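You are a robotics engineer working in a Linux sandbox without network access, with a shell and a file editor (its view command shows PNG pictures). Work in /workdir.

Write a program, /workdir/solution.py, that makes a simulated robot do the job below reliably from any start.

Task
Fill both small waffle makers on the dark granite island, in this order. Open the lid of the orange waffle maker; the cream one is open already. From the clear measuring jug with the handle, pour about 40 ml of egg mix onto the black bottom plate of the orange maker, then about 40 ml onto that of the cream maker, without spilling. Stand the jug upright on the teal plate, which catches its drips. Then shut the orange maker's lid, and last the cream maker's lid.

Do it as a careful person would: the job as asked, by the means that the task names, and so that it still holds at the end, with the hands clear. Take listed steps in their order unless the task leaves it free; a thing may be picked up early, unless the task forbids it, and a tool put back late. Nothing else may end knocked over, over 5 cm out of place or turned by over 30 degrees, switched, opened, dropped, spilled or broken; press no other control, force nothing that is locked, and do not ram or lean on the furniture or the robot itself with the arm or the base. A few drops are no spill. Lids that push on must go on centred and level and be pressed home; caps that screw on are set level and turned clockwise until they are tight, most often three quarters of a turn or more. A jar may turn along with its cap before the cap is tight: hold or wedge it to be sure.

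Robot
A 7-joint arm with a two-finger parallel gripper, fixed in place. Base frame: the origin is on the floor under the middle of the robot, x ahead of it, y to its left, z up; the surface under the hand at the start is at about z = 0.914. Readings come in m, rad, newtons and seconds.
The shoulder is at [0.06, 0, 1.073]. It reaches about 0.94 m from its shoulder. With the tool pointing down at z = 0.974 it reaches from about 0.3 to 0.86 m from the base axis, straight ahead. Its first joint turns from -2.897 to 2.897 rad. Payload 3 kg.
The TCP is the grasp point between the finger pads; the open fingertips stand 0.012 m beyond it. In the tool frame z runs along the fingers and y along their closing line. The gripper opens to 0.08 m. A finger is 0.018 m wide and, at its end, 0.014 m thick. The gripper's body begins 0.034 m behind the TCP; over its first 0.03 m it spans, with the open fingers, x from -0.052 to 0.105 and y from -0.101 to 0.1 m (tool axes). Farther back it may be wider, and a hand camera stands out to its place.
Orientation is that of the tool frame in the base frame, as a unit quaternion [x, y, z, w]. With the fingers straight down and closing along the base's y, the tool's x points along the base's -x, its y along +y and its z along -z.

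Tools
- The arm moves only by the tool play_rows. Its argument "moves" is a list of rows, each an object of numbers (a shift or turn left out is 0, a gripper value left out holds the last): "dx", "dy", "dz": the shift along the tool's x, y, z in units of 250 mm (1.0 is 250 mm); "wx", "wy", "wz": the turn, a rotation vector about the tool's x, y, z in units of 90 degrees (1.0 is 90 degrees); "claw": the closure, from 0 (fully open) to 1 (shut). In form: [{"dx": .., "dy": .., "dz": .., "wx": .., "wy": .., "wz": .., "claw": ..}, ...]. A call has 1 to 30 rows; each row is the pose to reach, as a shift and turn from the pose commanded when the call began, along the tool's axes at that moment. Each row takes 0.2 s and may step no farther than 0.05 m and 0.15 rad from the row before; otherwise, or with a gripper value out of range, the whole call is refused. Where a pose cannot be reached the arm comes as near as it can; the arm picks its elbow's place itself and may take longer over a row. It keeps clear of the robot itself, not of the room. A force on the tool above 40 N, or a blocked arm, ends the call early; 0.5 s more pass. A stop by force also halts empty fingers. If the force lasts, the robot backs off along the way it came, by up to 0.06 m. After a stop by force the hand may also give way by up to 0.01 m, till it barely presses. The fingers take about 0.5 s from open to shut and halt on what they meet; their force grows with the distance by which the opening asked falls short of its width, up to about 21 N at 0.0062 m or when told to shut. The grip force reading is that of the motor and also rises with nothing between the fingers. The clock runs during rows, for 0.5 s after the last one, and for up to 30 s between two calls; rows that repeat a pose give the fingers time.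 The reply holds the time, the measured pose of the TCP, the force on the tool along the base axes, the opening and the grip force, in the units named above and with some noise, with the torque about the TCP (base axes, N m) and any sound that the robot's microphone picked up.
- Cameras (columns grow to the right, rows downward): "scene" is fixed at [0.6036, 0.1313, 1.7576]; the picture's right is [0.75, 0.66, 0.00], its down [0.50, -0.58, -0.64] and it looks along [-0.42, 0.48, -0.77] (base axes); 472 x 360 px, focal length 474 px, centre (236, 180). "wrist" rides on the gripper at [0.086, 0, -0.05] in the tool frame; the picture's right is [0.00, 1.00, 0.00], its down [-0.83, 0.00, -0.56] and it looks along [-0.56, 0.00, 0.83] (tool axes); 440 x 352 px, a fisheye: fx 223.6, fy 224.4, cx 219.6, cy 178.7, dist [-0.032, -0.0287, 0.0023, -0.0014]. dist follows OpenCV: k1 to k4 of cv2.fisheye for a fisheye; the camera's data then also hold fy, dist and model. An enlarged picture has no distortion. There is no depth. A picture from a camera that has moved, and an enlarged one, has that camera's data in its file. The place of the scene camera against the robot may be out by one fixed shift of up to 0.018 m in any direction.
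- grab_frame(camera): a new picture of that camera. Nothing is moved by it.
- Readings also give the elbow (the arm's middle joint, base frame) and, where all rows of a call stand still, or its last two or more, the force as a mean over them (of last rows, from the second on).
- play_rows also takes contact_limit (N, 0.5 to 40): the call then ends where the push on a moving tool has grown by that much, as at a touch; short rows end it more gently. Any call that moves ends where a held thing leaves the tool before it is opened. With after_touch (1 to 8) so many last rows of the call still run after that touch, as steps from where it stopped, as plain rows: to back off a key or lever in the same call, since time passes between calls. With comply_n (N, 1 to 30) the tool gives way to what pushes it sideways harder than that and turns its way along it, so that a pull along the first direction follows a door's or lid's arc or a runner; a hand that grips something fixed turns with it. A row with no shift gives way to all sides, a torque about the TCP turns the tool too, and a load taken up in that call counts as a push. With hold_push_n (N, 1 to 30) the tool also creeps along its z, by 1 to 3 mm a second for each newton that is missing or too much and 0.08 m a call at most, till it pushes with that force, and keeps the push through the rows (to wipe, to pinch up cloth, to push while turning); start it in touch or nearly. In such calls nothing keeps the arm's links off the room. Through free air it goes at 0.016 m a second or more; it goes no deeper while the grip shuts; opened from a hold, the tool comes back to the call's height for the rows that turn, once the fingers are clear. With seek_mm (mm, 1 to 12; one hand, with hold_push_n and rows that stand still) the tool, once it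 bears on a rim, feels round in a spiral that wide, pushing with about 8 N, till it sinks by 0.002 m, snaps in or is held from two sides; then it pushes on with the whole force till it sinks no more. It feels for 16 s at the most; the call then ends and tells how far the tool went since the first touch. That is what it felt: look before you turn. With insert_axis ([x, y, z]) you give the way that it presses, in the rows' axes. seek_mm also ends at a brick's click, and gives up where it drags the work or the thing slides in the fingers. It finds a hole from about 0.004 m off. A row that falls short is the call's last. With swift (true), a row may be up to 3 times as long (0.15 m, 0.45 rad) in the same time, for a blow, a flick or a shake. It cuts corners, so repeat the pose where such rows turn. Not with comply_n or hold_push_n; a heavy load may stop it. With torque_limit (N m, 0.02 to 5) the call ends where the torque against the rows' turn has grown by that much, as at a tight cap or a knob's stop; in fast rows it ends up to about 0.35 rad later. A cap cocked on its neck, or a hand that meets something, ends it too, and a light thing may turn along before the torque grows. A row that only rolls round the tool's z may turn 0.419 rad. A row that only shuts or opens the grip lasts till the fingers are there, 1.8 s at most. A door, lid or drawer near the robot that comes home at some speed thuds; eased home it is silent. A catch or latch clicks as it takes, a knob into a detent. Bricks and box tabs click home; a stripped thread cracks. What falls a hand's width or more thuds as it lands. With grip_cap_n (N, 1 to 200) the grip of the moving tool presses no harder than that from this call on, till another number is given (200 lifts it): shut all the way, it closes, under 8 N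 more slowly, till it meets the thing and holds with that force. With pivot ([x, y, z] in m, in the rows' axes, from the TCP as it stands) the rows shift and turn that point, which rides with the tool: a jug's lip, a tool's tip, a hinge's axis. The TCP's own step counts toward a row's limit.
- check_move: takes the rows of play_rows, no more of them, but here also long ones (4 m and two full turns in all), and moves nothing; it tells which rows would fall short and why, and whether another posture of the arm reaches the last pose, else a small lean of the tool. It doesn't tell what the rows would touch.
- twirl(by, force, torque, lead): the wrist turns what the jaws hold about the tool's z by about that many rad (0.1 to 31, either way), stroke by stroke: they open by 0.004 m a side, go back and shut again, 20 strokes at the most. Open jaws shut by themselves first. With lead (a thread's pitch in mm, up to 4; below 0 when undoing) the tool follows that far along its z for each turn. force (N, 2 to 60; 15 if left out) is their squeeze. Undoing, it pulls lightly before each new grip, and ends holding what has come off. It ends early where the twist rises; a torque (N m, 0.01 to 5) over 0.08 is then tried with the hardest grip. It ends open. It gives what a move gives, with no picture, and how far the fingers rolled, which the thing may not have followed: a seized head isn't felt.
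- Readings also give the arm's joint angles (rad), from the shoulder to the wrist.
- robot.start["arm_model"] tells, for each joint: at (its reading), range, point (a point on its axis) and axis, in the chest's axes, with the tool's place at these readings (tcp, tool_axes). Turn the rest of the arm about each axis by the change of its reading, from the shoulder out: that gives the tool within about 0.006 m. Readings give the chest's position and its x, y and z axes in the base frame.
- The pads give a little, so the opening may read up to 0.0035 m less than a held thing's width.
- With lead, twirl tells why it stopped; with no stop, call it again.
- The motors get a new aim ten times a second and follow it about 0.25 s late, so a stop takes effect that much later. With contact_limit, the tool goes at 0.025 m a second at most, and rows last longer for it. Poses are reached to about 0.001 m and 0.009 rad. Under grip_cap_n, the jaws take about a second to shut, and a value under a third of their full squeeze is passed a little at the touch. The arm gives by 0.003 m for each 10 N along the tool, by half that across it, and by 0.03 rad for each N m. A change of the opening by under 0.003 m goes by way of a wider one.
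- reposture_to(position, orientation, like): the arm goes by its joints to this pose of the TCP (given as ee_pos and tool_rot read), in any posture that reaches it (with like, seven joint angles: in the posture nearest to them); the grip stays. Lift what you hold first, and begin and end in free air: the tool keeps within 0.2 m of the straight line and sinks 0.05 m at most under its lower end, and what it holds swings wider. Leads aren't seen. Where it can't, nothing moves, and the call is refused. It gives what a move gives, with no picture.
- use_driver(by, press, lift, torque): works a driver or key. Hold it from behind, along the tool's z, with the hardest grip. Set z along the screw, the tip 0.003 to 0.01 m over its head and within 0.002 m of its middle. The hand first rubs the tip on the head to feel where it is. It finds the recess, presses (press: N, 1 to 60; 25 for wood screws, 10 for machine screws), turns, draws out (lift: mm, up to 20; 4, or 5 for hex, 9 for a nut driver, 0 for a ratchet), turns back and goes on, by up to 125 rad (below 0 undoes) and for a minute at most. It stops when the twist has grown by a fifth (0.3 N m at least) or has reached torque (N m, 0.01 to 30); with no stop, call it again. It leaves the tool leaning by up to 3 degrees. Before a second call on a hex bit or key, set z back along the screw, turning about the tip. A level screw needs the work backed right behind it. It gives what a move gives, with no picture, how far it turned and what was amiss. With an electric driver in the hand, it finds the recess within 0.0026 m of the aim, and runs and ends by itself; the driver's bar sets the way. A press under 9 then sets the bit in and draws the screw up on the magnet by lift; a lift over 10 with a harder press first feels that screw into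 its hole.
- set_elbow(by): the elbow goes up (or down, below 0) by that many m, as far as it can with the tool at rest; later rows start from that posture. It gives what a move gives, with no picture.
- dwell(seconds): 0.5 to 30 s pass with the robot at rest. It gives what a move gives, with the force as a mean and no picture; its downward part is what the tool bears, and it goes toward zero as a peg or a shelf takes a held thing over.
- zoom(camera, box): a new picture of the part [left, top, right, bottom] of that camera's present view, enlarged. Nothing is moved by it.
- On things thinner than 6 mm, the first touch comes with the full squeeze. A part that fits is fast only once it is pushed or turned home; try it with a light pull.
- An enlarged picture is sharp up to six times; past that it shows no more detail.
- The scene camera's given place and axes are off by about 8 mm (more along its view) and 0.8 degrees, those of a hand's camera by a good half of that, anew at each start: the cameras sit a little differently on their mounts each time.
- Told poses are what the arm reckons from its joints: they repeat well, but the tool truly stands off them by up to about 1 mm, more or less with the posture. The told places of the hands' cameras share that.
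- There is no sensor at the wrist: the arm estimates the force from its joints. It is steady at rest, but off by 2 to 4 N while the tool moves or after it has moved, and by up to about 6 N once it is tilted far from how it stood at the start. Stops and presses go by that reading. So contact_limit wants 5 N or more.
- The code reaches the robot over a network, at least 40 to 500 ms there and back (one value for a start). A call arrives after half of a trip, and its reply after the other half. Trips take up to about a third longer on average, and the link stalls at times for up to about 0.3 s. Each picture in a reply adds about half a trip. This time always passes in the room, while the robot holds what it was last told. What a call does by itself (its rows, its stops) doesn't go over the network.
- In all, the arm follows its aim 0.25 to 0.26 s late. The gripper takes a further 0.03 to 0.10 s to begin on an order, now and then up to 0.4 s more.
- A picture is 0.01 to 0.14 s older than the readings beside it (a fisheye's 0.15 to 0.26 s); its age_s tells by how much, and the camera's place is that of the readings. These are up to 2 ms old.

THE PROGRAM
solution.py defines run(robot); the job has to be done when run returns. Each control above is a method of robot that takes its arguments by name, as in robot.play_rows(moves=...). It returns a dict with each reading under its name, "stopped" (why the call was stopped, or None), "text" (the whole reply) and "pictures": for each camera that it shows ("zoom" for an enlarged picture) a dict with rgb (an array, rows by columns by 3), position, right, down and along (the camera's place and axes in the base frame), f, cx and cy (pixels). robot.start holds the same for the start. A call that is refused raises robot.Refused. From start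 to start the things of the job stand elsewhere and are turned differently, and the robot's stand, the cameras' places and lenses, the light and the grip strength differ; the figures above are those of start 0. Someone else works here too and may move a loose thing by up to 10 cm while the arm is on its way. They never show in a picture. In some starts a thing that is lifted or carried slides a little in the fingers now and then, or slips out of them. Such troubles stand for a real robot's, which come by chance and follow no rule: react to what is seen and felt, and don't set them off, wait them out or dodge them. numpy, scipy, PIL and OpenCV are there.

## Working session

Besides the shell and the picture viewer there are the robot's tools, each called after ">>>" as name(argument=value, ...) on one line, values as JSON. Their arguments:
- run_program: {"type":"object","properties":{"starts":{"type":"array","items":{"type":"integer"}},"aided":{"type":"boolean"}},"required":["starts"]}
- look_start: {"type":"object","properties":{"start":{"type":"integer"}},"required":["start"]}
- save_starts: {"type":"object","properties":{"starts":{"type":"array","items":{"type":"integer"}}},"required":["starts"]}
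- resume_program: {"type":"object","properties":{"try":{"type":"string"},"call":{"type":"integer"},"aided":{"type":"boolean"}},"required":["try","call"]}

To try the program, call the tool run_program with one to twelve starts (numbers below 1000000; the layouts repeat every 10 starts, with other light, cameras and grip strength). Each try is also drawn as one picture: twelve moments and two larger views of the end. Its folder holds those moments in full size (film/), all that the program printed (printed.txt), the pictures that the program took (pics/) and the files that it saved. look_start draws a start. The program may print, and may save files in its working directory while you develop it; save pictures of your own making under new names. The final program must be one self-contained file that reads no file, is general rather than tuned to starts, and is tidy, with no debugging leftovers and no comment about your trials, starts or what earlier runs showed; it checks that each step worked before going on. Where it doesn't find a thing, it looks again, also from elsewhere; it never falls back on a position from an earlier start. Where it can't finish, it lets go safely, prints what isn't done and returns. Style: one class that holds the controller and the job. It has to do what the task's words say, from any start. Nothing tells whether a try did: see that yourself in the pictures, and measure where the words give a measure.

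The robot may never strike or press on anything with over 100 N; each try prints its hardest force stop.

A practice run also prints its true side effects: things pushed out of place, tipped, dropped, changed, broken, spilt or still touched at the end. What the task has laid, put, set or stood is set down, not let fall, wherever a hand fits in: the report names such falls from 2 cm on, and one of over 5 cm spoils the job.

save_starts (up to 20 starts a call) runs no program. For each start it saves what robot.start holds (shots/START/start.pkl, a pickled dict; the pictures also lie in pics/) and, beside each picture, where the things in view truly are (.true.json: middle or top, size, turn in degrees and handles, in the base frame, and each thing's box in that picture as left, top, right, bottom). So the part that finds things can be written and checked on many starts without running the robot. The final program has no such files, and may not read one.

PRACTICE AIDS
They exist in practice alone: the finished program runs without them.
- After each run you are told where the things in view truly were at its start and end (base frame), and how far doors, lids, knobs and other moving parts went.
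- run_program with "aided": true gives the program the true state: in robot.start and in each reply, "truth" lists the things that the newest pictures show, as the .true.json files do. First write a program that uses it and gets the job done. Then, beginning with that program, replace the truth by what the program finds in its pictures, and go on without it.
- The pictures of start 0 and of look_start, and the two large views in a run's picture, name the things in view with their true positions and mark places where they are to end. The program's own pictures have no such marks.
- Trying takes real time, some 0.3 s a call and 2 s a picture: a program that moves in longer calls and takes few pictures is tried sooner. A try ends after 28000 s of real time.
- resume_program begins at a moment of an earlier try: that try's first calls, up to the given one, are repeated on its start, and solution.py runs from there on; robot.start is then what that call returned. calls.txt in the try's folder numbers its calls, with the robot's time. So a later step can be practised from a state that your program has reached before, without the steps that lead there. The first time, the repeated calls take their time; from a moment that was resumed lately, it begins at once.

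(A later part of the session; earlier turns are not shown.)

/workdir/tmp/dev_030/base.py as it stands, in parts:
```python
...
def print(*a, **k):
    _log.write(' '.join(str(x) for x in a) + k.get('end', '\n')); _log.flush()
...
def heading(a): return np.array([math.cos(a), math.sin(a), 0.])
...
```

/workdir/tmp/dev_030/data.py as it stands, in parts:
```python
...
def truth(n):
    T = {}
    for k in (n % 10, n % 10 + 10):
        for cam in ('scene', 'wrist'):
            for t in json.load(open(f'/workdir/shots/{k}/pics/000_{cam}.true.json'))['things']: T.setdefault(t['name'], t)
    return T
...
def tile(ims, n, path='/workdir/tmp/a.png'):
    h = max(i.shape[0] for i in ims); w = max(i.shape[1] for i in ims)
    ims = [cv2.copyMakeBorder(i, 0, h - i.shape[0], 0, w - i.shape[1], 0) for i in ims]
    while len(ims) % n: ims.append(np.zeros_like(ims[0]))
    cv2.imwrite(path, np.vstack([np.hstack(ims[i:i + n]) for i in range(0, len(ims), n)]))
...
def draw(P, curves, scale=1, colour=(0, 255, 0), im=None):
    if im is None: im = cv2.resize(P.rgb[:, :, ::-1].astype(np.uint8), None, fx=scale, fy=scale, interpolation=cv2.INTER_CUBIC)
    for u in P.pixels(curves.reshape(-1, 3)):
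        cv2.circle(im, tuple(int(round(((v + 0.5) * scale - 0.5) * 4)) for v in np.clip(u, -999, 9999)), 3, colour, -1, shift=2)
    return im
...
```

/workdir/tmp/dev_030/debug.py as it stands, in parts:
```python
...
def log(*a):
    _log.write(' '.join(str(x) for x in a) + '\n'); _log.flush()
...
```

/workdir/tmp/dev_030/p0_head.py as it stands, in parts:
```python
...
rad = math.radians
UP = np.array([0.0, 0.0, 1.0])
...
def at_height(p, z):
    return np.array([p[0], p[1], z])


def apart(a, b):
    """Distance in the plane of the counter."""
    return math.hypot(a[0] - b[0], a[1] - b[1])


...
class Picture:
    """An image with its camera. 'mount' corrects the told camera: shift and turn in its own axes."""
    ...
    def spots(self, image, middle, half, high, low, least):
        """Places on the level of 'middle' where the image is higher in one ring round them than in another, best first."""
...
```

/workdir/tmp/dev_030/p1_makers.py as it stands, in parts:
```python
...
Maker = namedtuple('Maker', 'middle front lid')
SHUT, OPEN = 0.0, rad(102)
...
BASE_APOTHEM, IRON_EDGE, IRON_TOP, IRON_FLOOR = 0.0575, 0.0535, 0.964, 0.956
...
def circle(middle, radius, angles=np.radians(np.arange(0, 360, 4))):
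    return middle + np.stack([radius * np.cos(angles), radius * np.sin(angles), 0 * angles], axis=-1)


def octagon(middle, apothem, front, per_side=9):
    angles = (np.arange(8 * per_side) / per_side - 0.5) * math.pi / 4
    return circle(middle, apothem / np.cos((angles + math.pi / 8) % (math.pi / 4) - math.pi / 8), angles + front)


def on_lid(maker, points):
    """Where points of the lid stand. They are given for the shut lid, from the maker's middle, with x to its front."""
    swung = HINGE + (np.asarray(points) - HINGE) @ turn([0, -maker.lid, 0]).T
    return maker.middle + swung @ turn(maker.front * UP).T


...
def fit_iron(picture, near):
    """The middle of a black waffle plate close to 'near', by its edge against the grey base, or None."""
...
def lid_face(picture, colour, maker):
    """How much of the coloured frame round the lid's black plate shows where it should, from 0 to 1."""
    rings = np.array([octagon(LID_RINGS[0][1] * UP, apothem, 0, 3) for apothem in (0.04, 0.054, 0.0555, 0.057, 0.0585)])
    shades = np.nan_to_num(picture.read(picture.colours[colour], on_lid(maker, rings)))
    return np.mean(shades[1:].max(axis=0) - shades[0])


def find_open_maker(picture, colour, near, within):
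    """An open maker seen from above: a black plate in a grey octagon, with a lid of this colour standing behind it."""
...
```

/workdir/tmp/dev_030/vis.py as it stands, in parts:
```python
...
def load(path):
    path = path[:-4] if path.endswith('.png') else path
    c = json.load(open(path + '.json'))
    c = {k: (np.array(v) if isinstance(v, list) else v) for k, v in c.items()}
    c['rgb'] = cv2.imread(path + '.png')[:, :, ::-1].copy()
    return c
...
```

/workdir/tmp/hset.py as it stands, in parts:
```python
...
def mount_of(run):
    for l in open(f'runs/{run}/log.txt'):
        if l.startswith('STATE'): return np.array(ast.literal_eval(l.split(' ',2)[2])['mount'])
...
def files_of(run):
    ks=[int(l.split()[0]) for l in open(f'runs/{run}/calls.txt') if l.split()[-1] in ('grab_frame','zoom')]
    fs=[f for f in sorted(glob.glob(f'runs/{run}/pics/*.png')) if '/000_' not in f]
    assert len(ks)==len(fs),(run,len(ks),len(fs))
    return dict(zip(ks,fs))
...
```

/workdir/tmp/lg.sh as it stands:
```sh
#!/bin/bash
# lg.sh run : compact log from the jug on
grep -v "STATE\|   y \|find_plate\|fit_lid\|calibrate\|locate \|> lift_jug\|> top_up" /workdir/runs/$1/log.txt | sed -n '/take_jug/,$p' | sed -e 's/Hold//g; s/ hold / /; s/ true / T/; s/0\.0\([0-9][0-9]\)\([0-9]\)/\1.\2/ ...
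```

>>> run_program(starts=[50,51,52,53,54,55,56,57,58,59,8,2], aided=true)

```text
start 50: the program ran to its end; ended at 230 s after 132 calls; force stops 0; side effects: jug tipped; spilled 111 ml or g; jug is still touched; something was spilt; picture: runs/031_start50/film.png
truly, at the start (base frame, m): orange waffle maker lid middle [0.474, 0.513, 0.981], turned to -0.0 degrees (shut 0.0, open 102.0); measuring jug middle [0.09, 0.441, 0.986], turned 162.0 degrees; orange waffle maker middle [0.481, 0.522, 0.942], turned -126.0 degrees; cream waffle maker middle [0.37, 0.595, 0.943], turned -120.0 degrees; side plate middle [0.22, 0.795, 0.924], turned -180.0 degrees; cream waffle maker lid middle [0.417, 0.676, 1.035], turned to 102.0 degrees (shut 0.0, open 102.0)
truly, at the end (base frame, m): orange waffle maker lid middle [0.538, 0.597, 1.035], turned to 102.0 degrees (shut 0.0, open 102.0); measuring jug middle [0.264, 0.41, 1.179], turned -24.0 degrees; orange waffle maker middle [0.481, 0.523, 0.943], turned -128.0 degrees; cream waffle maker middle [0.37, 0.595, 0.943], turned -120.0 degrees; side plate middle [0.22, 0.795, 0.924], turned -180.0 degrees; cream waffle maker lid middle [0.417, 0.676, 1.035], turned to 102.0 degrees (shut 0.0, open 102.0); green pinch bowl middle [0.25, 0.525, 0.935], turned -180.0 degrees; white pinch bowl middle [0.247, 0.628, 0.935], turned 180.0 degrees
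truly, parts that move: orange waffle maker lid turns from 0 (shut) to 102 (open) degrees: -0 at the start, -0 to 102 on the way, 102 at the end; cream waffle maker lid turns from 0 (shut) to 102 (open) degrees: 102 at the start, 102 to 102 on the way, 102 at the end; pulse key slides from 0 (shut) to 2 (open) mm: -0 at the start, -0 to -0 on the way, -0 at the end; blend key slides from 0 (shut) to 2 (open) mm: -0 at the start, -0 to -0 on the way, -0 at the end; power key slides from 0 (shut) to 2 (open) mm: -0 at the start, -0 to -0 on the way, -0 at the end
The orange maker holds about 39 ml.

start 51: the program ran to its end; ended at 370 s after 323 calls; force stops 0; side effects: none; picture: runs/031_start51/film.png
truly, at the start (base frame, m): orange waffle maker lid middle [0.698, 0.027, 0.981], turned to -0.0 degrees (shut 0.0, open 102.0); measuring jug middle [0.393, 0.244, 0.986], turned 135.0 degrees; orange waffle maker middle [0.71, 0.029, 0.942], turned -171.0 degrees; cream waffle maker middle [0.683, 0.159, 0.943], turned -165.0 degrees; side plate middle [0.769, 0.436, 0.924], turned 50.0 degrees; cream waffle maker lid middle [0.773, 0.183, 1.035], turned to 102.0 degrees (shut 0.0, open 102.0)
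truly, at the end (base frame, m): orange waffle maker lid middle [0.697, 0.028, 0.981], turned to -0.0 degrees (shut 0.0, open 102.0); measuring jug middle [0.758, 0.427, 0.993], turned -149.0 degrees; orange waffle maker middle [0.709, 0.029, 0.942], turned -173.0 degrees; cream waffle maker middle [0.682, 0.159, 0.942], turned -165.0 degrees; side plate middle [0.769, 0.436, 0.924], turned 50.0 degrees; cream waffle maker lid middle [0.671, 0.156, 0.981], turned to -0.0 degrees (shut 0.0, open 102.0); green pinch bowl middle [0.548, 0.195, 0.935], turned 135.0 degrees; white pinch bowl middle [0.619, 0.269, 0.935], turned 135.0 degrees
truly, parts that move: orange waffle maker lid turns from 0 (shut) to 102 (open) degrees: -0 at the start, -0 to 102 on the way, -0 at the end; cream waffle maker lid turns from 0 (shut) to 102 (open) degrees: 102 at the start, -0 to 102 on the way, -0 at the end; pulse key slides from 0 (shut) to 2 (open) mm: -0 at the start, -0 to -0 on the way, -0 at the end; blend key slides from 0 (shut) to 2 (open) mm: -0 at the start, -0 to -0 on the way, -0 at the end; power key slides from 0 (shut) to 2 (open) mm: -0 at the start, -0 to -0 on the way, -0 at the end
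Trying the orange lid again: the maker is no longer where it was
Trying the jug again: it is no longer where it was
The orange maker holds about 37 ml.
The jug has slid in the fingers.
The cream maker holds about 44 ml.
Trying the orange lid again: the maker is no longer where it was
Trying the cream lid again: the maker is no longer where it was
Both makers are filled and shut, and the jug stands on the teal plate.

start 52: the program ran to its end; ended at 293 s after 250 calls; force stops 0; side effects: none; picture: runs/031_start52/film.png
truly, at the start (base frame, m): orange waffle maker lid middle [0.424, 0.463, 0.981], turned to -0.0 degrees (shut 0.0, open 102.0); measuring jug middle [0.055, 0.4, 0.986], turned 180.0 degrees; orange waffle maker middle [0.431, 0.472, 0.942], turned -126.0 degrees; cream waffle maker middle [0.32, 0.545, 0.943], turned -120.0 degrees; side plate middle [0.195, 0.84, 0.924], turned 96.0 degrees; cream waffle maker lid middle [0.367, 0.626, 1.035], turned to 102.0 degrees (shut 0.0, open 102.0); green pinch bowl middle [0.2, 0.475, 0.935], turned -180.0 degrees
truly, at the end (base frame, m): orange waffle maker lid middle [0.49, 0.547, 1.035], turned to 102.0 degrees (shut 0.0, open 102.0); measuring jug middle [0.185, 0.379, 0.986], turned 169.0 degrees; orange waffle maker middle [0.432, 0.474, 0.943], turned -129.0 degrees; cream waffle maker middle [0.32, 0.545, 0.943], turned -120.0 degrees; side plate middle [0.195, 0.84, 0.924], turned 96.0 degrees; cream waffle maker lid middle [0.367, 0.626, 1.035], turned to 102.0 degrees (shut 0.0, open 102.0); blender cup middle [-0.172, 0.492, 1.195], turned -176.0 degrees; pulse key middle [-0.129, 0.382, 1.016], slid to -0.0 (shut 0.0, open 0.002); blender lid middle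 [-0.172, 0.492, 1.107], turned -176.0 degrees; green pinch bowl middle [0.2, 0.475, 0.935], turned -180.0 degrees; blend key middle [-0.165, 0.38, 1.016], slid to -0.0 (shut 0.0, open 0.002); square white bowl middle [0.03, 0.585, 0.945], turned -172.0 degrees; white pinch bowl middle [0.197, 0.578, 0.935], turned 180.0 degrees; power key middle [-0.201, 0.377, 1.016], slid to -0.0 (shut 0.0, open 0.002); blender base middle [-0.175, 0.471, 1.02], turned -176.0 degrees
truly, parts that move: orange waffle maker lid turns from 0 (shut) to 102 (open) degrees: -0 at the start, -0 to 102 on the way, 102 at the end; cream waffle maker lid turns from 0 (shut) to 102 (open) degrees: 102 at the start, 102 to 102 on the way, 102 at the end; pulse key slides from 0 (shut) to 2 (open) mm: -0 at the start, -0 to -0 on the way, -0 at the end; blend key slides from 0 (shut) to 2 (open) mm: -0 at the start, -0 to -0 on the way, -0 at the end; power key slides from 0 (shut) to 2 (open) mm: -0 at the start, -0 to -0 on the way, -0 at the end
Trying the orange lid again: the maker is no longer where it was
Trying the jug again: it is no longer where it was
The jug has slid in the fingers.
The orange maker holds about 36 ml.
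Going on afresh with the cream maker: the arm fell short of a pose
Going on afresh with the cream maker: the arm fell short of a pose
Going on afresh with the cream maker: the arm fell short of a pose
Going on afresh with the cream maker: the arm fell short of a pose
Stopped: the cream maker could not be filled. Not done: fill the cream maker; stand the jug on the teal plate; shut the orange lid; shut the cream lid.

start 53: the program ran to its end; ended at 280 s after 169 calls; force stops 0; side effects: jug tipped; spilled 67 ml or g; jug is still touched; something was spilt; picture: runs/031_start53/film.png
truly, at the start (base frame, m): orange waffle maker lid middle [0.425, 0.513, 0.981], turned to -0.0 degrees (shut 0.0, open 102.0); measuring jug middle [0.056, 0.45, 0.986], turned 180.0 degrees; orange waffle maker middle [0.431, 0.522, 0.942], turned -126.0 degrees; cream waffle maker middle [0.321, 0.595, 0.943], turned -120.0 degrees; side plate middle [0.215, 0.858, 0.924], turned -178.0 degrees; cream waffle maker lid middle [0.367, 0.676, 1.035], turned to 102.0 degrees (shut 0.0, open 102.0); blender cup middle [-0.172, 0.542, 1.195], turned -176.0 degrees; blender lid middle [-0.172, 0.542, 1.107], turned -176.0 degrees; pulse key middle [-0.129, 0.432, 1.016], slid to -0.0 (shut 0.0, open 0.002); blend key middle [-0.164, 0.43, 1.016], slid to -0.0 (shut 0.0, open 0.002); power key middle [-0.2, 0.427, 1.016], slid to -0.0 (shut 0.0, open 0.002); blender base middle [-0.175, 0.521, 1.02], turned -176.0 degrees; green pinch bowl middle [0.2, 0.525, 0.935], turned -180.0 degrees; square white bowl middle [0.03, 0.635, 0.945], turned -172.0 degrees; white pinch bowl middle [0.197, 0.628, 0.935], turned 180.0 degrees
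truly, at the end (base frame, m): orange waffle maker lid middle [0.488, 0.598, 1.035], turned to 102.0 degrees (shut 0.0, open 102.0); measuring jug middle [0.231, 0.409, 1.185], turned -23.0 degrees; orange waffle maker middle [0.432, 0.524, 0.943], turned -127.0 degrees; cream waffle maker middle [0.321, 0.595, 0.943], turned -120.0 degrees; side plate middle [0.215, 0.858, 0.924], turned -178.0 degrees; cream waffle maker lid middle [0.367, 0.675, 1.035], turned to 102.0 degrees (shut 0.0, open 102.0); green pinch bowl middle [0.2, 0.525, 0.935], turned -180.0 degrees; white pinch bowl middle [0.197, 0.628, 0.935], turned 180.0 degrees
truly, parts that move: orange waffle maker lid turns from 0 (shut) to 102 (open) degrees: -0 at the start, -0 to 102 on the way, 102 at the end; cream waffle maker lid turns from 0 (shut) to 102 (open) degrees: 102 at the start, 102 to 102 on the way, 102 at the end; pulse key slides from 0 (shut) to 2 (open) mm: -0 at the start, -0 to -0 on the way, -0 at the end; blend key slides from 0 (shut) to 2 (open) mm: -0 at the start, -0 to -0 on the way, -0 at the end; power key slides from 0 (shut) to 2 (open) mm: -0 at the start, -0 to -0 on the way, -0 at the end
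The jug has slid in the fingers.
The orange maker holds about 42 ml.
The cream maker holds about 40 ml.

start 54: the program ran to its end; ended at 322 s after 281 calls; force stops 0; side effects: none; picture: runs/031_start54/film.png
truly, at the start (base frame, m): orange waffle maker lid middle [0.474, 0.413, 0.981], turned to -0.0 degrees (shut 0.0, open 102.0); measuring jug middle [0.081, 0.334, 0.986], turned 179.0 degrees; orange waffle maker middle [0.481, 0.422, 0.942], turned -126.0 degrees; cream waffle maker middle [0.37, 0.495, 0.943], turned -120.0 degrees; side plate middle [0.22, 0.695, 0.924], turned 180.0 degrees; cream waffle maker lid middle [0.417, 0.576, 1.035], turned to 102.0 degrees (shut 0.0, open 102.0)
truly, at the end (base frame, m): orange waffle maker lid middle [0.536, 0.497, 1.035], turned to 102.0 degrees (shut 0.0, open 102.0); measuring jug middle [0.204, 0.328, 0.986], turned 177.0 degrees; orange waffle maker middle [0.481, 0.422, 0.943], turned -126.0 degrees; cream waffle maker middle [0.37, 0.495, 0.943], turned -120.0 degrees; side plate middle [0.22, 0.695, 0.924], turned 180.0 degrees; cream waffle maker lid middle [0.417, 0.576, 1.035], turned to 102.0 degrees (shut 0.0, open 102.0); blender cup middle [-0.122, 0.442, 1.195], turned -176.0 degrees; pulse key middle [-0.079, 0.332, 1.016], slid to -0.0 (shut 0.0, open 0.002); blender lid middle [-0.122, 0.442, 1.107], turned -176.0 degrees; blend key middle [-0.115, 0.33, 1.016], slid to -0.0 (shut 0.0, open 0.002); green pinch bowl middle [0.25, 0.425, 0.935], turned -180.0 degrees; power key middle [-0.15, 0.327, 1.016], slid to -0.0 (shut 0.0, open 0.002); blender base middle [-0.125, 0.421, 1.02], turned -176.0 degrees; square white bowl middle [0.08, 0.535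, 0.945], turned -172.0 degrees; white pinch bowl middle [0.247, 0.528, 0.935], turned 180.0 degrees
truly, parts that move: orange waffle maker lid turns from 0 (shut) to 102 (open) degrees: -0 at the start, -0 to 102 on the way, 102 at the end; cream waffle maker lid turns from 0 (shut) to 102 (open) degrees: 102 at the start, 102 to 102 on the way, 102 at the end; pulse key slides from 0 (shut) to 2 (open) mm: -0 at the start, -0 to -0 on the way, -0 at the end; blend key slides from 0 (shut) to 2 (open) mm: -0 at the start, -0 to -0 on the way, -0 at the end; power key slides from 0 (shut) to 2 (open) mm: -0 at the start, -0 to -0 on the way, -0 at the end
Trying the orange lid again: the maker is no longer where it was
Trying the jug again: it is no longer where it was
The orange maker holds about 37 ml.
Going on afresh with the cream maker: the open cream maker was not found
Going on afresh with the cream maker: the open cream maker was not found
Going on afresh with the cream maker: the open cream maker was not found
Going on afresh with the cream maker: the open cream maker was not found
Stopped: the cream maker could not be filled. Not done: fill the cream maker; stand the jug on the teal plate; shut the orange lid; shut the cream lid.

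start 55: the program ran to its end; ended at 292 s after 167 calls; force stops 0; side effects: jug tipped; spilled 70 ml or g; jug is still touched; something was spilt; picture: runs/031_start55/film.png
truly, at the start (base frame, m): orange waffle maker lid middle [0.474, 0.413, 0.981], turned to -0.0 degrees (shut 0.0, open 102.0); measuring jug middle [0.09, 0.327, 0.986], turned 165.0 degrees; orange waffle maker middle [0.481, 0.422, 0.942], turned -126.0 degrees; cream waffle maker middle [0.37, 0.495, 0.943], turned -120.0 degrees; side plate middle [0.22, 0.695, 0.924], turned -180.0 degrees; cream waffle maker lid middle [0.417, 0.576, 1.035], turned to 102.0 degrees (shut 0.0, open 102.0); green pinch bowl middle [0.25, 0.425, 0.935], turned -180.0 degrees
truly, at the end (base frame, m): orange waffle maker lid middle [0.535, 0.499, 1.035], turned to 102.0 degrees (shut 0.0, open 102.0); measuring jug middle [0.261, 0.327, 1.181], turned 1.0 degrees; orange waffle maker middle [0.481, 0.423, 0.943], turned -126.0 degrees; cream waffle maker middle [0.37, 0.495, 0.943], turned -120.0 degrees; side plate middle [0.22, 0.695, 0.924], turned -180.0 degrees; cream waffle maker lid middle [0.417, 0.576, 1.035], turned to 102.0 degrees (shut 0.0, open 102.0); green pinch bowl middle [0.25, 0.425, 0.935], turned -180.0 degrees; white pinch bowl middle [0.247, 0.528, 0.935], turned 180.0 degrees; square white bowl middle [0.08, 0.535, 0.945], turned -172.0 degrees
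truly, parts that move: orange waffle maker lid turns from 0 (shut) to 102 (open) degrees: -0 at the start, -0 to 102 on the way, 102 at the end; cream waffle maker lid turns from 0 (shut) to 102 (open) degrees: 102 at the start, 102 to 102 on the way, 102 at the end; pulse key slides from 0 (shut) to 2 (open) mm: -0 at the start, -0 to -0 on the way, -0 at the end; blend key slides from 0 (shut) to 2 (open) mm: -0 at the start, -0 to -0 on the way, -0 at the end; power key slides from 0 (shut) to 2 (open) mm: -0 at the start, -0 to -0 on the way, -0 at the end
The orange maker holds about 45 ml.
The cream maker holds about 37 ml.

start 56: the program ran to its end; ended at 366 s after 278 calls; force stops 0; side effects: none; picture: runs/031_start56/film.png
truly, at the start (base frame, m): orange waffle maker lid middle [0.424, 0.513, 0.981], turned to -0.0 degrees (shut 0.0, open 102.0); measuring jug middle [0.03, 0.434, 0.986], turned -98.0 degrees; orange waffle maker middle [0.431, 0.522, 0.942], turned -126.0 degrees; cream waffle maker middle [0.32, 0.595, 0.943], turned -120.0 degrees; side plate middle [0.17, 0.795, 0.924], turned -180.0 degrees; cream waffle maker lid middle [0.367, 0.676, 1.035], turned to 102.0 degrees (shut 0.0, open 102.0)
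truly, at the end (base frame, m): orange waffle maker lid middle [0.424, 0.514, 0.981], turned to -0.0 degrees (shut 0.0, open 102.0); measuring jug middle [0.168, 0.775, 0.993], turned -97.0 degrees; orange waffle maker middle [0.432, 0.523, 0.942], turned -129.0 degrees; cream waffle maker middle [0.319, 0.594, 0.942], turned -119.0 degrees; side plate middle [0.17, 0.795, 0.924], turned -180.0 degrees; cream waffle maker lid middle [0.313, 0.584, 0.981], turned to -0.0 degrees (shut 0.0, open 102.0); green pinch bowl middle [0.2, 0.525, 0.935], turned -180.0 degrees; white pinch bowl middle [0.197, 0.628, 0.935], turned 180.0 degrees
truly, parts that move: orange waffle maker lid turns from 0 (shut) to 102 (open) degrees: -0 at the start, -0 to 102 on the way, -0 at the end; cream waffle maker lid turns from 0 (shut) to 102 (open) degrees: 102 at the start, -0 to 102 on the way, -0 at the end; pulse key slides from 0 (shut) to 2 (open) mm: -0 at the start, -0 to -0 on the way, -0 at the end; blend key slides from 0 (shut) to 2 (open) mm: -0 at the start, -0 to -0 on the way, -0 at the end; power key slides from 0 (shut) to 2 (open) mm: -0 at the start, -0 to -0 on the way, -0 at the end
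Trying the orange lid again: the maker is no longer where it was
The orange maker holds about 42 ml.
The cream maker holds about 39 ml.
Trying the orange lid again: the maker is no longer where it was
Trying the cream lid again: the maker is no longer where it was
Both makers are filled and shut, and the jug stands on the teal plate.

start 57: the program ran to its end; ended at 1443 s after 732 calls; force stops 0; side effects: jug tipped; spilled 10 ml or g; blender cup was pushed out of place; blender was pushed out of place; jug was dropped, not set down; something was spilt; picture: runs/031_start57/film.png
truly, at the start (base frame, m): orange waffle maker lid middle [0.627, 0.027, 0.981], turned to -0.0 degrees (shut 0.0, open 102.0); measuring jug middle [0.322, 0.244, 0.986], turned 135.0 degrees; orange waffle maker middle [0.639, 0.029, 0.942], turned -171.0 degrees; cream waffle maker middle [0.612, 0.159, 0.943], turned -165.0 degrees; side plate middle [0.724, 0.46, 0.924], turned 132.0 degrees; cream waffle maker lid middle [0.702, 0.183, 1.035], turned to 102.0 degrees (shut 0.0, open 102.0); blender cup middle [0.226, 0.47, 1.195], turned 139.0 degrees; blender lid middle [0.226, 0.47, 1.107], turned 139.0 degrees; pulse key middle [0.179, 0.361, 1.016], slid to -0.0 (shut 0.0, open 0.002); blend key middle [0.152, 0.385, 1.016], slid to -0.0 (shut 0.0, open 0.002); power key middle [0.125, 0.409, 1.016], slid to -0.0 (shut 0.0, open 0.002); blender base middle [0.209, 0.456, 1.02], turned 139.0 degrees; square white bowl middle [0.435, 0.392, 0.945], turned 143.0 degrees; green pinch bowl middle [0.477, 0.195, 0.935], turned 135.0 degrees
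truly, at the end (base frame, m): orange waffle maker lid middle [0.733, 0.04, 1.035], turned to 102.0 degrees (shut 0.0, open 102.0); measuring jug middle [0.449, 0.408, 1.003], turned 43.0 degrees; orange waffle maker middle [0.64, 0.03, 0.943], turned -174.0 degrees; cream waffle maker middle [0.612, 0.159, 0.943], turned -165.0 degrees; side plate middle [0.724, 0.46, 0.924], turned 132.0 degrees; cream waffle maker lid middle [0.702, 0.183, 1.035], turned to 102.0 degrees (shut 0.0, open 102.0); green pinch bowl middle [0.477, 0.195, 0.935], turned 135.0 degrees; white pinch bowl middle [0.548, 0.269, 0.935], turned 135.0 degrees
truly, parts that move: orange waffle maker lid turns from 0 (shut) to 102 (open) degrees: -0 at the start, -0 to 102 on the way, 102 at the end; cream waffle maker lid turns from 0 (shut) to 102 (open) degrees: 102 at the start, 102 to 102 on the way, 102 at the end; pulse key slides from 0 (shut) to 2 (open) mm: -0 at the start, -0 to -0 on the way, -0 at the end; blend key slides from 0 (shut) to 2 (open) mm: -0 at the start, -0 to -0 on the way, -0 at the end; power key slides from 0 (shut) to 2 (open) mm: -0 at the start, -0 to -0 on the way, -0 at the end; drive coupling slides from 0 (shut) to 4 (open) mm: -0 at the start, -0 to -0 on the way, -0 at the end; safety pin slides from 0 (shut) to 4 (open) mm: -0 at the start, -0 to -0 on the way, -0 at the end
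Trying the jug again: a move was stopped: stopped in row 12: the held thing left the tool; the commanded pose is now the measured one
Trying the jug again: it is no longer where it was
Trying the jug again: it is no longer where it was
Trying the jug again: it is no longer where it was
Trying the jug again: it is no longer where it was
Trying the jug again: it is no longer where it was
Trying the jug again: it is no longer where it was
Trying the jug again: it is no longer where it was
Going on afresh with the orange maker: the jug could not be lifted
Trying the jug again: it is no longer where it was
Trying the jug again: it is no longer where it was
Trying the jug again: it is no longer where it was
Trying the jug again: it is no longer where it was
Trying the jug again: it is no longer where it was
Trying the jug again: it is no longer where it was
Trying the jug again: it is no longer where it was
Trying the jug again: it is no longer where it was
Going on afresh with the orange maker: the jug could not be lifted
Trying the jug again: it is no longer where it was
Trying the jug again: it is no longer where it was
Trying the jug again: it is no longer where it was
Trying the jug again: it is no longer where it was
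Trying the jug again: it is no longer where it was
Trying the jug again: it is no longer where it was
Trying the jug again: it is no longer where it was
Trying the jug again: it is no longer where it was
Going on afresh with the orange maker: the jug could not be lifted
Trying the jug again: it is no longer where it was
Trying the jug again: it is no longer where it was
Trying the jug again: it is no longer where it was
Trying the jug again: it is no longer where it was
Trying the jug again: it is no longer where it was
Trying the jug again: it is no longer where it was
Trying the jug again: it is no longer where it was
Trying the jug again: it is no longer where it was
Going on afresh with the orange maker: the jug could not be lifted
EXC <run_path>.Trouble: the orange maker could not be filled

start 58: the program ran to its end; ended at 346 s after 283 calls; force stops 0; side effects: none; picture: runs/031_start58/film.png
truly, at the start (base frame, m): orange waffle maker lid middle [0.424, 0.463, 0.981], turned to -0.0 degrees (shut 0.0, open 102.0); measuring jug middle [0.055, 0.38, 0.986], turned -5.0 degrees; orange waffle maker middle [0.431, 0.472, 0.942], turned -126.0 degrees; cream waffle maker middle [0.32, 0.545, 0.943], turned -120.0 degrees; side plate middle [0.17, 0.745, 0.924], turned -180.0 degrees; cream waffle maker lid middle [0.367, 0.626, 1.035], turned to 102.0 degrees (shut 0.0, open 102.0); green pinch bowl middle [0.2, 0.475, 0.935], turned -180.0 degrees
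truly, at the end (base frame, m): orange waffle maker lid middle [0.487, 0.548, 1.035], turned to 102.0 degrees (shut 0.0, open 102.0); measuring jug middle [0.143, 0.375, 0.986], turned 174.0 degrees; orange waffle maker middle [0.432, 0.473, 0.943], turned -126.0 degrees; cream waffle maker middle [0.32, 0.545, 0.943], turned -120.0 degrees; side plate middle [0.17, 0.745, 0.924], turned -180.0 degrees; cream waffle maker lid middle [0.367, 0.626, 1.035], turned to 102.0 degrees (shut 0.0, open 102.0); blender cup middle [-0.172, 0.492, 1.195], turned -176.0 degrees; pulse key middle [-0.129, 0.382, 1.016], slid to -0.0 (shut 0.0, open 0.002); blender lid middle [-0.172, 0.492, 1.107], turned -176.0 degrees; blend key middle [-0.165, 0.38, 1.016], slid to -0.0 (shut 0.0, open 0.002); power key middle [-0.201, 0.377, 1.016], slid to -0.0 (shut 0.0, open 0.002); green pinch bowl middle [0.2, 0.475, 0.935], turned -180.0 degrees; blender base middle [-0.175, 0.471, 1.02], turned -176.0 degrees; square white bowl middle [0.03, 0.585, 0.945], turned -172.0 degrees; white pinch bowl middle [0.197, 0.578, 0.935], turned 180.0 degrees
truly, parts that move: orange waffle maker lid turns from 0 (shut) to 102 (open) degrees: -0 at the start, -0 to 102 on the way, 102 at the end; cream waffle maker lid turns from 0 (shut) to 102 (open) degrees: 102 at the start, 102 to 102 on the way, 102 at the end; pulse key slides from 0 (shut) to 2 (open) mm: -0 at the start, -0 to -0 on the way, -0 at the end; blend key slides from 0 (shut) to 2 (open) mm: -0 at the start, -0 to -0 on the way, -0 at the end; power key slides from 0 (shut) to 2 (open) mm: -0 at the start, -0 to -0 on the way, -0 at the end
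Trying the jug again: the jug left the fingers
The orange maker holds about 39 ml.
Going on afresh with the cream maker: the open cream maker was not found
Going on afresh with the cream maker: the open cream maker was not found
Going on afresh with the cream maker: the open cream maker was not found
Going on afresh with the cream maker: the open cream maker was not found
Stopped: the cream maker could not be filled. Not done: fill the cream maker; stand the jug on the teal plate; shut the orange lid; shut the cream lid.

start 59: the program ran to its end; ended at 188 s after 122 calls; force stops 0; side effects: jug tipped; spilled 133 ml or g; jug was dropped, not set down; something was spilt; picture: runs/031_start59/film.png
truly, at the start (base frame, m): orange waffle maker lid middle [0.474, 0.413, 0.981], turned to -0.0 degrees (shut 0.0, open 102.0); measuring jug middle [0.097, 0.361, 0.986], turned 0.0 degrees; orange waffle maker middle [0.481, 0.422, 0.942], turned -126.0 degrees; cream waffle maker middle [0.37, 0.495, 0.943], turned -120.0 degrees; side plate middle [0.22, 0.695, 0.924], turned 180.0 degrees; cream waffle maker lid middle [0.417, 0.576, 1.035], turned to 102.0 degrees (shut 0.0, open 102.0)
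truly, at the end (base frame, m): orange waffle maker lid middle [0.536, 0.498, 1.035], turned to 102.0 degrees (shut 0.0, open 102.0); measuring jug middle [0.718, -0.004, 0.048], turned 27.0 degrees; orange waffle maker middle [0.482, 0.423, 0.943], turned -126.0 degrees; cream waffle maker middle [0.37, 0.495, 0.943], turned -120.0 degrees; side plate middle [0.22, 0.695, 0.924], turned 180.0 degrees; cream waffle maker lid middle [0.417, 0.576, 1.035], turned to 102.0 degrees (shut 0.0, open 102.0); blender cup middle [-0.122, 0.442, 1.195], turned -176.0 degrees; pulse key middle [-0.079, 0.332, 1.016], slid to -0.0 (shut 0.0, open 0.002); blender lid middle [-0.122, 0.442, 1.107], turned -176.0 degrees; blend key middle [-0.115, 0.33, 1.016], slid to -0.0 (shut 0.0, open 0.002); green pinch bowl middle [0.25, 0.425, 0.935], turned -180.0 degrees; blender base middle [-0.125, 0.421, 1.02], turned -176.0 degrees; square white bowl middle [0.08, 0.535, 0.945], turned -172.0 degrees; white pinch bowl middle [0.247, 0.528, 0.935], turned 180.0 degrees
truly, parts that move: orange waffle maker lid turns from 0 (shut) to 102 (open) degrees: -0 at the start, -0 to 102 on the way, 102 at the end; cream waffle maker lid turns from 0 (shut) to 102 (open) degrees: 102 at the start, 102 to 102 on the way, 102 at the end; pulse key slides from 0 (shut) to 2 (open) mm: -0 at the start, -0 to -0 on the way, -0 at the end; blend key slides from 0 (shut) to 2 (open) mm: -0 at the start, -0 to -0 on the way, -0 at the end; power key slides from 0 (shut) to 2 (open) mm: -0 at the start, -0 to -0 on the way, -0 at the end
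Trying the jug again: the jug left the fingers
Trying the jug again: the jug cannot be seen in the hand
The jug has slid in the fingers.
Going on afresh with the orange maker: the arm fell short of a pose
Stopped: the arm fell short of a pose. Not done: fill the orange maker; fill the cream maker; stand the jug on the teal plate; shut the orange lid; shut the cream lid.

start 8: the program ran to its end; ended at 304 s after 248 calls; force stops 0; side effects: none; picture: runs/031_start8/film.png
truly, at the start (base frame, m): orange waffle maker lid middle [0.425, 0.463, 0.981], turned to -0.0 degrees (shut 0.0, open 102.0); measuring jug middle [0.055, 0.38, 0.986], turned -5.0 degrees; orange waffle maker middle [0.431, 0.472, 0.942], turned -126.0 degrees; cream waffle maker middle [0.321, 0.545, 0.943], turned -120.0 degrees; side plate middle [0.17, 0.745, 0.924], turned 180.0 degrees; cream waffle maker lid middle [0.367, 0.626, 1.035], turned to 102.0 degrees (shut 0.0, open 102.0); blender cup middle [-0.172, 0.492, 1.195], turned -176.0 degrees; blender lid middle [-0.172, 0.492, 1.107], turned -176.0 degrees; pulse key middle [-0.129, 0.382, 1.016], slid to -0.0 (shut 0.0, open 0.002); blend key middle [-0.164, 0.38, 1.016], slid to -0.0 (shut 0.0, open 0.002); power key middle [-0.2, 0.377, 1.016], slid to -0.0 (shut 0.0, open 0.002); blender base middle [-0.175, 0.471, 1.02], turned -176.0 degrees; green pinch bowl middle [0.2, 0.475, 0.935], turned -180.0 degrees; square white bowl middle [0.03, 0.585, 0.945], turned -172.0 degrees
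truly, at the end (base frame, m): orange waffle maker lid middle [0.424, 0.462, 0.981], turned to -0.0 degrees (shut 0.0, open 102.0); measuring jug middle [0.168, 0.723, 0.993], turned -99.0 degrees; orange waffle maker middle [0.431, 0.472, 0.942], turned -126.0 degrees; cream waffle maker middle [0.32, 0.544, 0.942], turned -120.0 degrees; side plate middle [0.17, 0.745, 0.924], turned 180.0 degrees; cream waffle maker lid middle [0.314, 0.534, 0.981], turned to -0.0 degrees (shut 0.0, open 102.0); green pinch bowl middle [0.2, 0.475, 0.935], turned -180.0 degrees; white pinch bowl middle [0.197, 0.578, 0.935], turned 180.0 degrees
truly, parts that move: orange waffle maker lid turns from 0 (shut) to 102 (open) degrees: -0 at the start, -0 to 102 on the way, -0 at the end; cream waffle maker lid turns from 0 (shut) to 102 (open) degrees: 102 at the start, -0 to 102 on the way, -0 at the end; pulse key slides from 0 (shut) to 2 (open) mm: -0 at the start, -0 to -0 on the way, -0 at the end; blend key slides from 0 (shut) to 2 (open) mm: -0 at the start, -0 to -0 on the way, -0 at the end; power key slides from 0 (shut) to 2 (open) mm: -0 at the start, -0 to -0 on the way, -0 at the end
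The orange maker holds about 44 ml.
The cream maker holds about 41 ml.
Both makers are filled and shut, and the jug stands on the teal plate.

start 2: the program ran to its end; ended at 330 s after 242 calls; force stops 0; side effects: none; picture: runs/031_start2/film.png
truly, at the start (base frame, m): orange waffle maker lid middle [0.424, 0.463, 0.981], turned to -0.0 degrees (shut 0.0, open 102.0); measuring jug middle [0.055, 0.4, 0.986], turned 180.0 degrees; orange waffle maker middle [0.431, 0.472, 0.942], turned -126.0 degrees; cream waffle maker middle [0.32, 0.545, 0.943], turned -120.0 degrees; side plate middle [0.195, 0.84, 0.924], turned 96.0 degrees; cream waffle maker lid middle [0.367, 0.626, 1.035], turned to 102.0 degrees (shut 0.0, open 102.0); blender cup middle [-0.172, 0.492, 1.195], turned -176.0 degrees; blender lid middle [-0.172, 0.492, 1.107], turned -176.0 degrees; pulse key middle [-0.129, 0.382, 1.016], slid to -0.0 (shut 0.0, open 0.002); blend key middle [-0.165, 0.38, 1.016], slid to -0.0 (shut 0.0, open 0.002); blender base middle [-0.175, 0.471, 1.02], turned -176.0 degrees; power key middle [-0.201, 0.377, 1.016], slid to -0.0 (shut 0.0, open 0.002); square white bowl middle [0.03, 0.585, 0.945], turned -172.0 degrees; green pinch bowl middle [0.2, 0.475, 0.935], turned -180.0 degrees; white pinch bowl middle [0.197, 0.578, 0.935], turned 180.0 degrees; fork middle [0.04, 0.758, 0.925], turned -92.0 degrees
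truly, at the end (base frame, m): orange waffle maker lid middle [0.424, 0.464, 0.981], turned to -0.0 degrees (shut 0.0, open 102.0); measuring jug middle [0.195, 0.822, 0.993], turned -99.0 degrees; orange waffle maker middle [0.431, 0.473, 0.942], turned -127.0 degrees; cream waffle maker middle [0.32, 0.544, 0.942], turned -121.0 degrees; side plate middle [0.195, 0.84, 0.924], turned 96.0 degrees; cream waffle maker lid middle [0.314, 0.534, 0.981], turned to -0.0 degrees (shut 0.0, open 102.0); green pinch bowl middle [0.2, 0.475, 0.935], turned -180.0 degrees; white pinch bowl middle [0.197, 0.578, 0.935], turned 180.0 degrees
truly, parts that move: orange waffle maker lid turns from 0 (shut) to 102 (open) degrees: -0 at the start, -0 to 102 on the way, -0 at the end; cream waffle maker lid turns from 0 (shut) to 102 (open) degrees: 102 at the start, -0 to 102 on the way, -0 at the end; pulse key slides from 0 (shut) to 2 (open) mm: -0 at the start, -0 to -0 on the way, -0 at the end; blend key slides from 0 (shut) to 2 (open) mm: -0 at the start, -0 to -0 on the way, -0 at the end; power key slides from 0 (shut) to 2 (open) mm: -0 at the start, -0 to -0 on the way, -0 at the end
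The jug has slid in the fingers.
The orange maker holds about 40 ml.
The cream maker holds about 38 ml.
The jug has slid in the fingers.
Both makers are filled and shut, and the jug stands on the teal plate.
```

```bash
cd /workdir
for n in 58 54 52; do echo == $n; sed -n '/> fill (. cream/,$p' runs/031_start$n/log.txt | grep -v STATE | head -14 | cut -c1-200; done; tmp/lg.sh 031_start58 | head -32
```

```text
== 58
[167 225s] > fill (. cream)
[192] approach TROUBLE the open cream maker was not found
PRINT Going on afresh with the cream maker: the open cream maker was not found
[218] approach TROUBLE the open cream maker was not found
PRINT Going on afresh with the cream maker: the open cream maker was not found
[244] approach TROUBLE the open cream maker was not found
PRINT Going on afresh with the cream maker: the open cream maker was not found
[270] approach TROUBLE the open cream maker was not found
PRINT Going on afresh with the cream maker: the open cream maker was not found
[271] fill TROUBLE the cream maker could not be filled
PRINT Stopped: the cream maker could not be filled. Not done: fill the cream maker; stand the jug on the teal plate; shut the orange lid; shut the cream lid.
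[271 326s] > empty_hand (.)
[274 331s] > stand_jug (. [0.162  0.3732 0.914 ] -0.110)
[277 334s] hold Hold(76.6,0.0884,0.1200) true Hold(76.9,0.0891,0.1200)
== 54
[165 202s] > fill (. cream)
FAULT approach
[190] approach TROUBLE the open cream maker was not found
PRINT Going on afresh with the cream maker: the open cream maker was not found
[216] approach TROUBLE the open cream maker was not found
PRINT Going on afresh with the cream maker: the open cream maker was not found
[242] approach TROUBLE the open cream maker was not found
PRINT Going on afresh with the cream maker: the open cream maker was not found
[268] approach TROUBLE the open cream maker was not found
PRINT Going on afresh with the cream maker: the open cream maker was not found
[269] fill TROUBLE the cream maker could not be filled
PRINT Stopped: the cream maker could not be filled. Not done: fill the cream maker; stand the jug on the teal plate; shut the orange lid; shut the cream lid.
[269 303s] > empty_hand (.)
[272 307s] > stand_jug (. [0.2211 0.3267 0.914 ] -0.039)
== 52
[166 198s] > fill (. cream)
FAULT approach
   SHORT ["out of reach, approached as far as the arm can: row 5 (row 5: the arm would meet the robot's body; short by 0.016 m and 0.0 rad)"] [1.909, -0.613, 0.024, 2.164, -0.45, 1.45, -1.845]
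[183] approach TROUBLE the arm fell short of a pose
PRINT Going on afresh with the cream maker: the arm fell short of a pose
   SHORT ["out of reach, approached as far as the arm can: row 5 (row 5: the arm would meet the robot's body; short by 0.015 m and 0.0 rad)"] [1.911, -0.614, 0.026, 2.164, -0.45, 1.454, -1.841]
[201] approach TROUBLE the arm fell short of a pose
PRINT Going on afresh with the cream maker: the arm fell short of a pose
   SHORT ["out of reach, approached as far as the arm can: row 5 (row 5: the arm would meet the robot's body; short by 0.015 m and 0.0 rad)"] [1.911, -0.613, 0.024, 2.162, -0.45, 1.454, -1.845]
[219] approach TROUBLE the arm fell short of a pose
PRINT Going on afresh with the cream maker: the arm fell short of a pose
   SHORT ["out of reach, approached as far as the arm can: row 5 (row 5: the arm would meet the robot's body; short by 0.013 m and 0.0 rad)"] [1.955, -0.616, 0.0, 2.162, -0.469, 1.466, -1.824]
[237] approach TROUBLE the arm fell short of a pose
PRINT Going on afresh with the cream maker: the arm fell short of a pose
[48 65s] > take_jug (.)
[53 70s] fit_jug Jug(40.8,0.3791,-5.5) 
[58 74s] fit_jug Jug(40.7,0.3795,-4.9) 
[60 76s] find_rest ([0.162  0.3732 0.914 ] -0.110) 
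[67 89s] fit_jug Jug(40.2,0.3801,-3.9) 
   grip [71] {'grip_cap_n': 200} gap 21.9 force 42.0
FAULT slip
   grip [77] {} gap 0.0 force 32.3
[80] TROUBLE the jug left the fingers
[80] lift_jug TROUBLE the jug left the fingers
PRINT Trying the jug again: the jug left the fingers
[80 109s] > empty_hand (.)
[91 126s] fit_jug Jug(52.3,0.3792,-3.3) 
[98 140s] fit_jug Jug(52.0,0.3806,-2.9) 
   grip [102] {'grip_cap_n': 200} gap 21.9 force 41.7
[105 155s] (0.7,90.8,115.3) T(-0.1,91.2,118.6)
[105 155s] > let_jug_swing (.)
   grip [112] {'grip_cap_n': 16} gap 21.9 force 16.9
[115 175s] (76.7,88.6,120.0) T(76.5,88.8,120.6)
   grip [117] {'grip_cap_n': 200} gap 21.9 force 41.6
[119 180s] (76.8,88.7,119.8) T(76.6,88.7,120.9)
[126 189s] (76.2,88.6,120.7) T(76.7,88.8,120.3)
[128 192s] approach Maker(0.4245,0.4635,-126.5,lid 102) 
[128 192s] > cover_plate (. Maker(0.4245,0.4635,-126.5,lid 102))
t66.67 
[134 197s] (76.4,87.6,120.5) T(77.2,89.4,119.7)
t67.90 
[138 200s] (76.2,87.4,120.9) T(77.0,89.0,120.3)
t68.77 
[142 202s] (76.4,87.4,120.4) T(77.1,88.3,120.2)
t69.85 
[146 205s] (76.0,87.6,121.0) T(77.0,88.7,120.0)
```

```bash
cd /workdir && tmp/lg.sh 031_start57 | head -22; echo; tmp/lg.sh 031_start59
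```

```text
[49 80s] > take_jug (.)
[54 87s] fit_jug Jug(0.3301,0.2322,133.9) 
[56 89s] find_rest ([0.4098 124.7 0.914 ] -0.872) 
[62 98s] fit_jug Jug(0.3314,0.2333,135.9) 
   grip [66] {'grip_cap_n': 200} gap 22.4 force 32.7
[72 120s] (-8.4,90.7,110.0) T(26.9,83.4,118.9)
[72 120s] > let_jug_swing (.)
   grip [78] {'grip_cap_n': 16} gap 21.8 force 17.0
   STOP play_rows stopped in row 12: the held thing left the tool; the commanded pose is now the measured one
[79] let_jug_swing TROUBLE a move was stopped: stopped in row 12: the held thing left the tool; the commanded pose is now the measured one
PRINT Trying the jug again: a move was stopped: stopped in row 12: the held thing left the tool; the commanded pose is now the measured one
[79 134s] > empty_hand (.)
[89 147s] fit_jug None 
[94 154s] fit_jug None 
[99 160s] fit_jug None 
[104 168s] fit_jug None 
[109 175s] fit_jug None 
[115 185s] fit_jug None 
[116 185s] fit_jug None 
[122 197s] fit_jug None 
[123 197s] fit_jug Jug(173.3,0.5497,164.8) 
[128 209s] fit_jug None 

[48 65s] > take_jug (.)
[53 71s] fit_jug Jug(81.5,0.3621,-1.5) 
[55 73s] find_rest ([0.2058 0.333  0.914 ] -0.163) 
[62 85s] fit_jug Jug(82.5,0.3612,0.6) 
   grip [66] {'grip_cap_n': 200} gap 22.4 force 21.8
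FAULT slip
   grip [72] {} gap 0.0 force 15.4
[75] TROUBLE the jug left the fingers
[75] lift_jug TROUBLE the jug left the fingers
PRINT Trying the jug again: the jug left the fingers
[75 105s] > empty_hand (.)
[86 121s] fit_jug Jug(95.2,0.3702,-3.1) 
[93 134s] fit_jug Jug(97.8,0.3707,-2.6) 
   grip [97] {'grip_cap_n': 200} gap 22.4 force 22.1
[107] TROUBLE the jug cannot be seen in the hand
[107] lift_jug TROUBLE the jug cannot be seen in the hand
PRINT Trying the jug again: the jug cannot be seen in the hand
[107 159s] > empty_hand (.)
[111 169s] > stand_jug (. [0.2058 0.333  0.914 ] -0.163)
[117 175s] (-12.2,89.6,112.0) T(35.9,83.2,116.0)
SLID
[118] stand_jug TROUBLE the arm fell short of a pose
[118] empty_hand TROUBLE the arm fell short of a pose
[118] take_jug TROUBLE the arm fell short of a pose
PRINT Going on afresh with the orange maker: the arm fell short of a pose
[118 181s] > empty_hand (.)
[119] empty_hand TROUBLE the arm fell short of a pose
[119] fill TROUBLE the arm fell short of a pose
PRINT Stopped: the arm fell short of a pose. Not done: fill the orange maker; fill the cream maker; stand the jug on the teal plate; shut the orange l
[119 184s] > empty_hand (.)
END 122 calls 187.7 s; cpu 13
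```

```bash
cd /workdir && cat > tmp/ap.py <<'E'
import sys; sys.path.insert(0,'tmp')
from hset import *
ims=[]
for n,k0 in ((58,167),(54,165),(52,166)):
    run=f'031_start{n}'; M=mount_of(run); F=files_of(run); T=truth(n)['cream waffle maker']
    mk=Maker(at_height(np.array(T['centre'])+0.0115*heading(rad(T['yaw'])),IRON_TOP),rad(T['yaw']),OPEN)
    for k in [k for k in F if k>k0][:4]:
        P=Picture(load(F[k]),M); image=np.minimum(P.shade, math.log(150))
        sp=P.spots(image, mk.middle, 0.2, (0.054, 0.058), (0.044, 0.052), 0.05)[:10]
        d=[round(apart(s,mk.middle),3) for s in sp]; mid=fit_iron(P,mk.middle)
        print(n,k,'spots',d[:10],'iron',mid is not None and round(apart(mid,mk.middle),4),'face',round(lid_face(P,'cream',mk),2), find_open_maker(P,'cream',mk.middle,0.2) is not None)
        im=draw(P,circle(mk.middle,IRON_EDGE)[::6],1); draw(P,on_lid(mk,octagon(0.004*UP,0.056,0,1)),1,(0,0,255),im); ims.append(im)
tile(ims,4)
E
python3 tmp/ap.py
```

```text
58 172 spots [0.0, 0.134, 0.207, 0.111, 0.028, 0.038, 0.078, 0.041, 0.217, 0.153] iron 0.0012 face 0.26 False
58 177 spots [0.0, 0.206, 0.041, 0.214, 0.113, 0.203, 0.09, 0.2, 0.217, 0.074] iron 0.0001 face 0.0 False
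58 182 spots [0.0, 0.132, 0.207, 0.111, 0.036, 0.034, 0.09, 0.154, 0.21, 0.162] iron 0.0011 face 0.22 False
58 187 spots [0.0, 0.206, 0.041, 0.112, 0.15, 0.217, 0.216, 0.2, 0.112, 0.112] iron 0.0008 face 0.0 False
54 170 spots [0.003, 0.207, 0.134, 0.112, 0.201, 0.172, 0.038, 0.09, 0.209, 0.161] iron 0.0017 face 0.3 False
54 175 spots [0.206, 0.003, 0.041, 0.214, 0.147, 0.112, 0.11, 0.2, 0.207, 0.077] iron 0.0018 face 0.0 False
54 180 spots [0.003, 0.207, 0.134, 0.112, 0.201, 0.171, 0.109, 0.038, 0.049, 0.09] iron 0.0014 face 0.29 False
54 185 spots [0.203, 0.006, 0.041, 0.112, 0.214, 0.196, 0.148, 0.207, 0.218, 0.206] iron 0.0021 face 0.0 False
52 171 spots [0.003, 0.135, 0.038, 0.184, 0.252, 0.11, 0.216, 0.205, 0.21, 0.047] iron 0.0021 face 0.28 False
52 176 spots [0.0, 0.043, 0.2, 0.11, 0.249, 0.216, 0.187, 0.216, 0.146, 0.194] iron 0.0021 face 0.0 False
52 181 spots [0.003, 0.131, 0.04, 0.186, 0.252, 0.11, 0.206, 0.2, 0.047, 0.209] iron 0.0017 face 0.22 False
52 189 spots [0.003, 0.135, 0.038, 0.18, 0.252, 0.11, 0.205, 0.2, 0.047, 0.216] iron 0.0021 face 0.28 False
```

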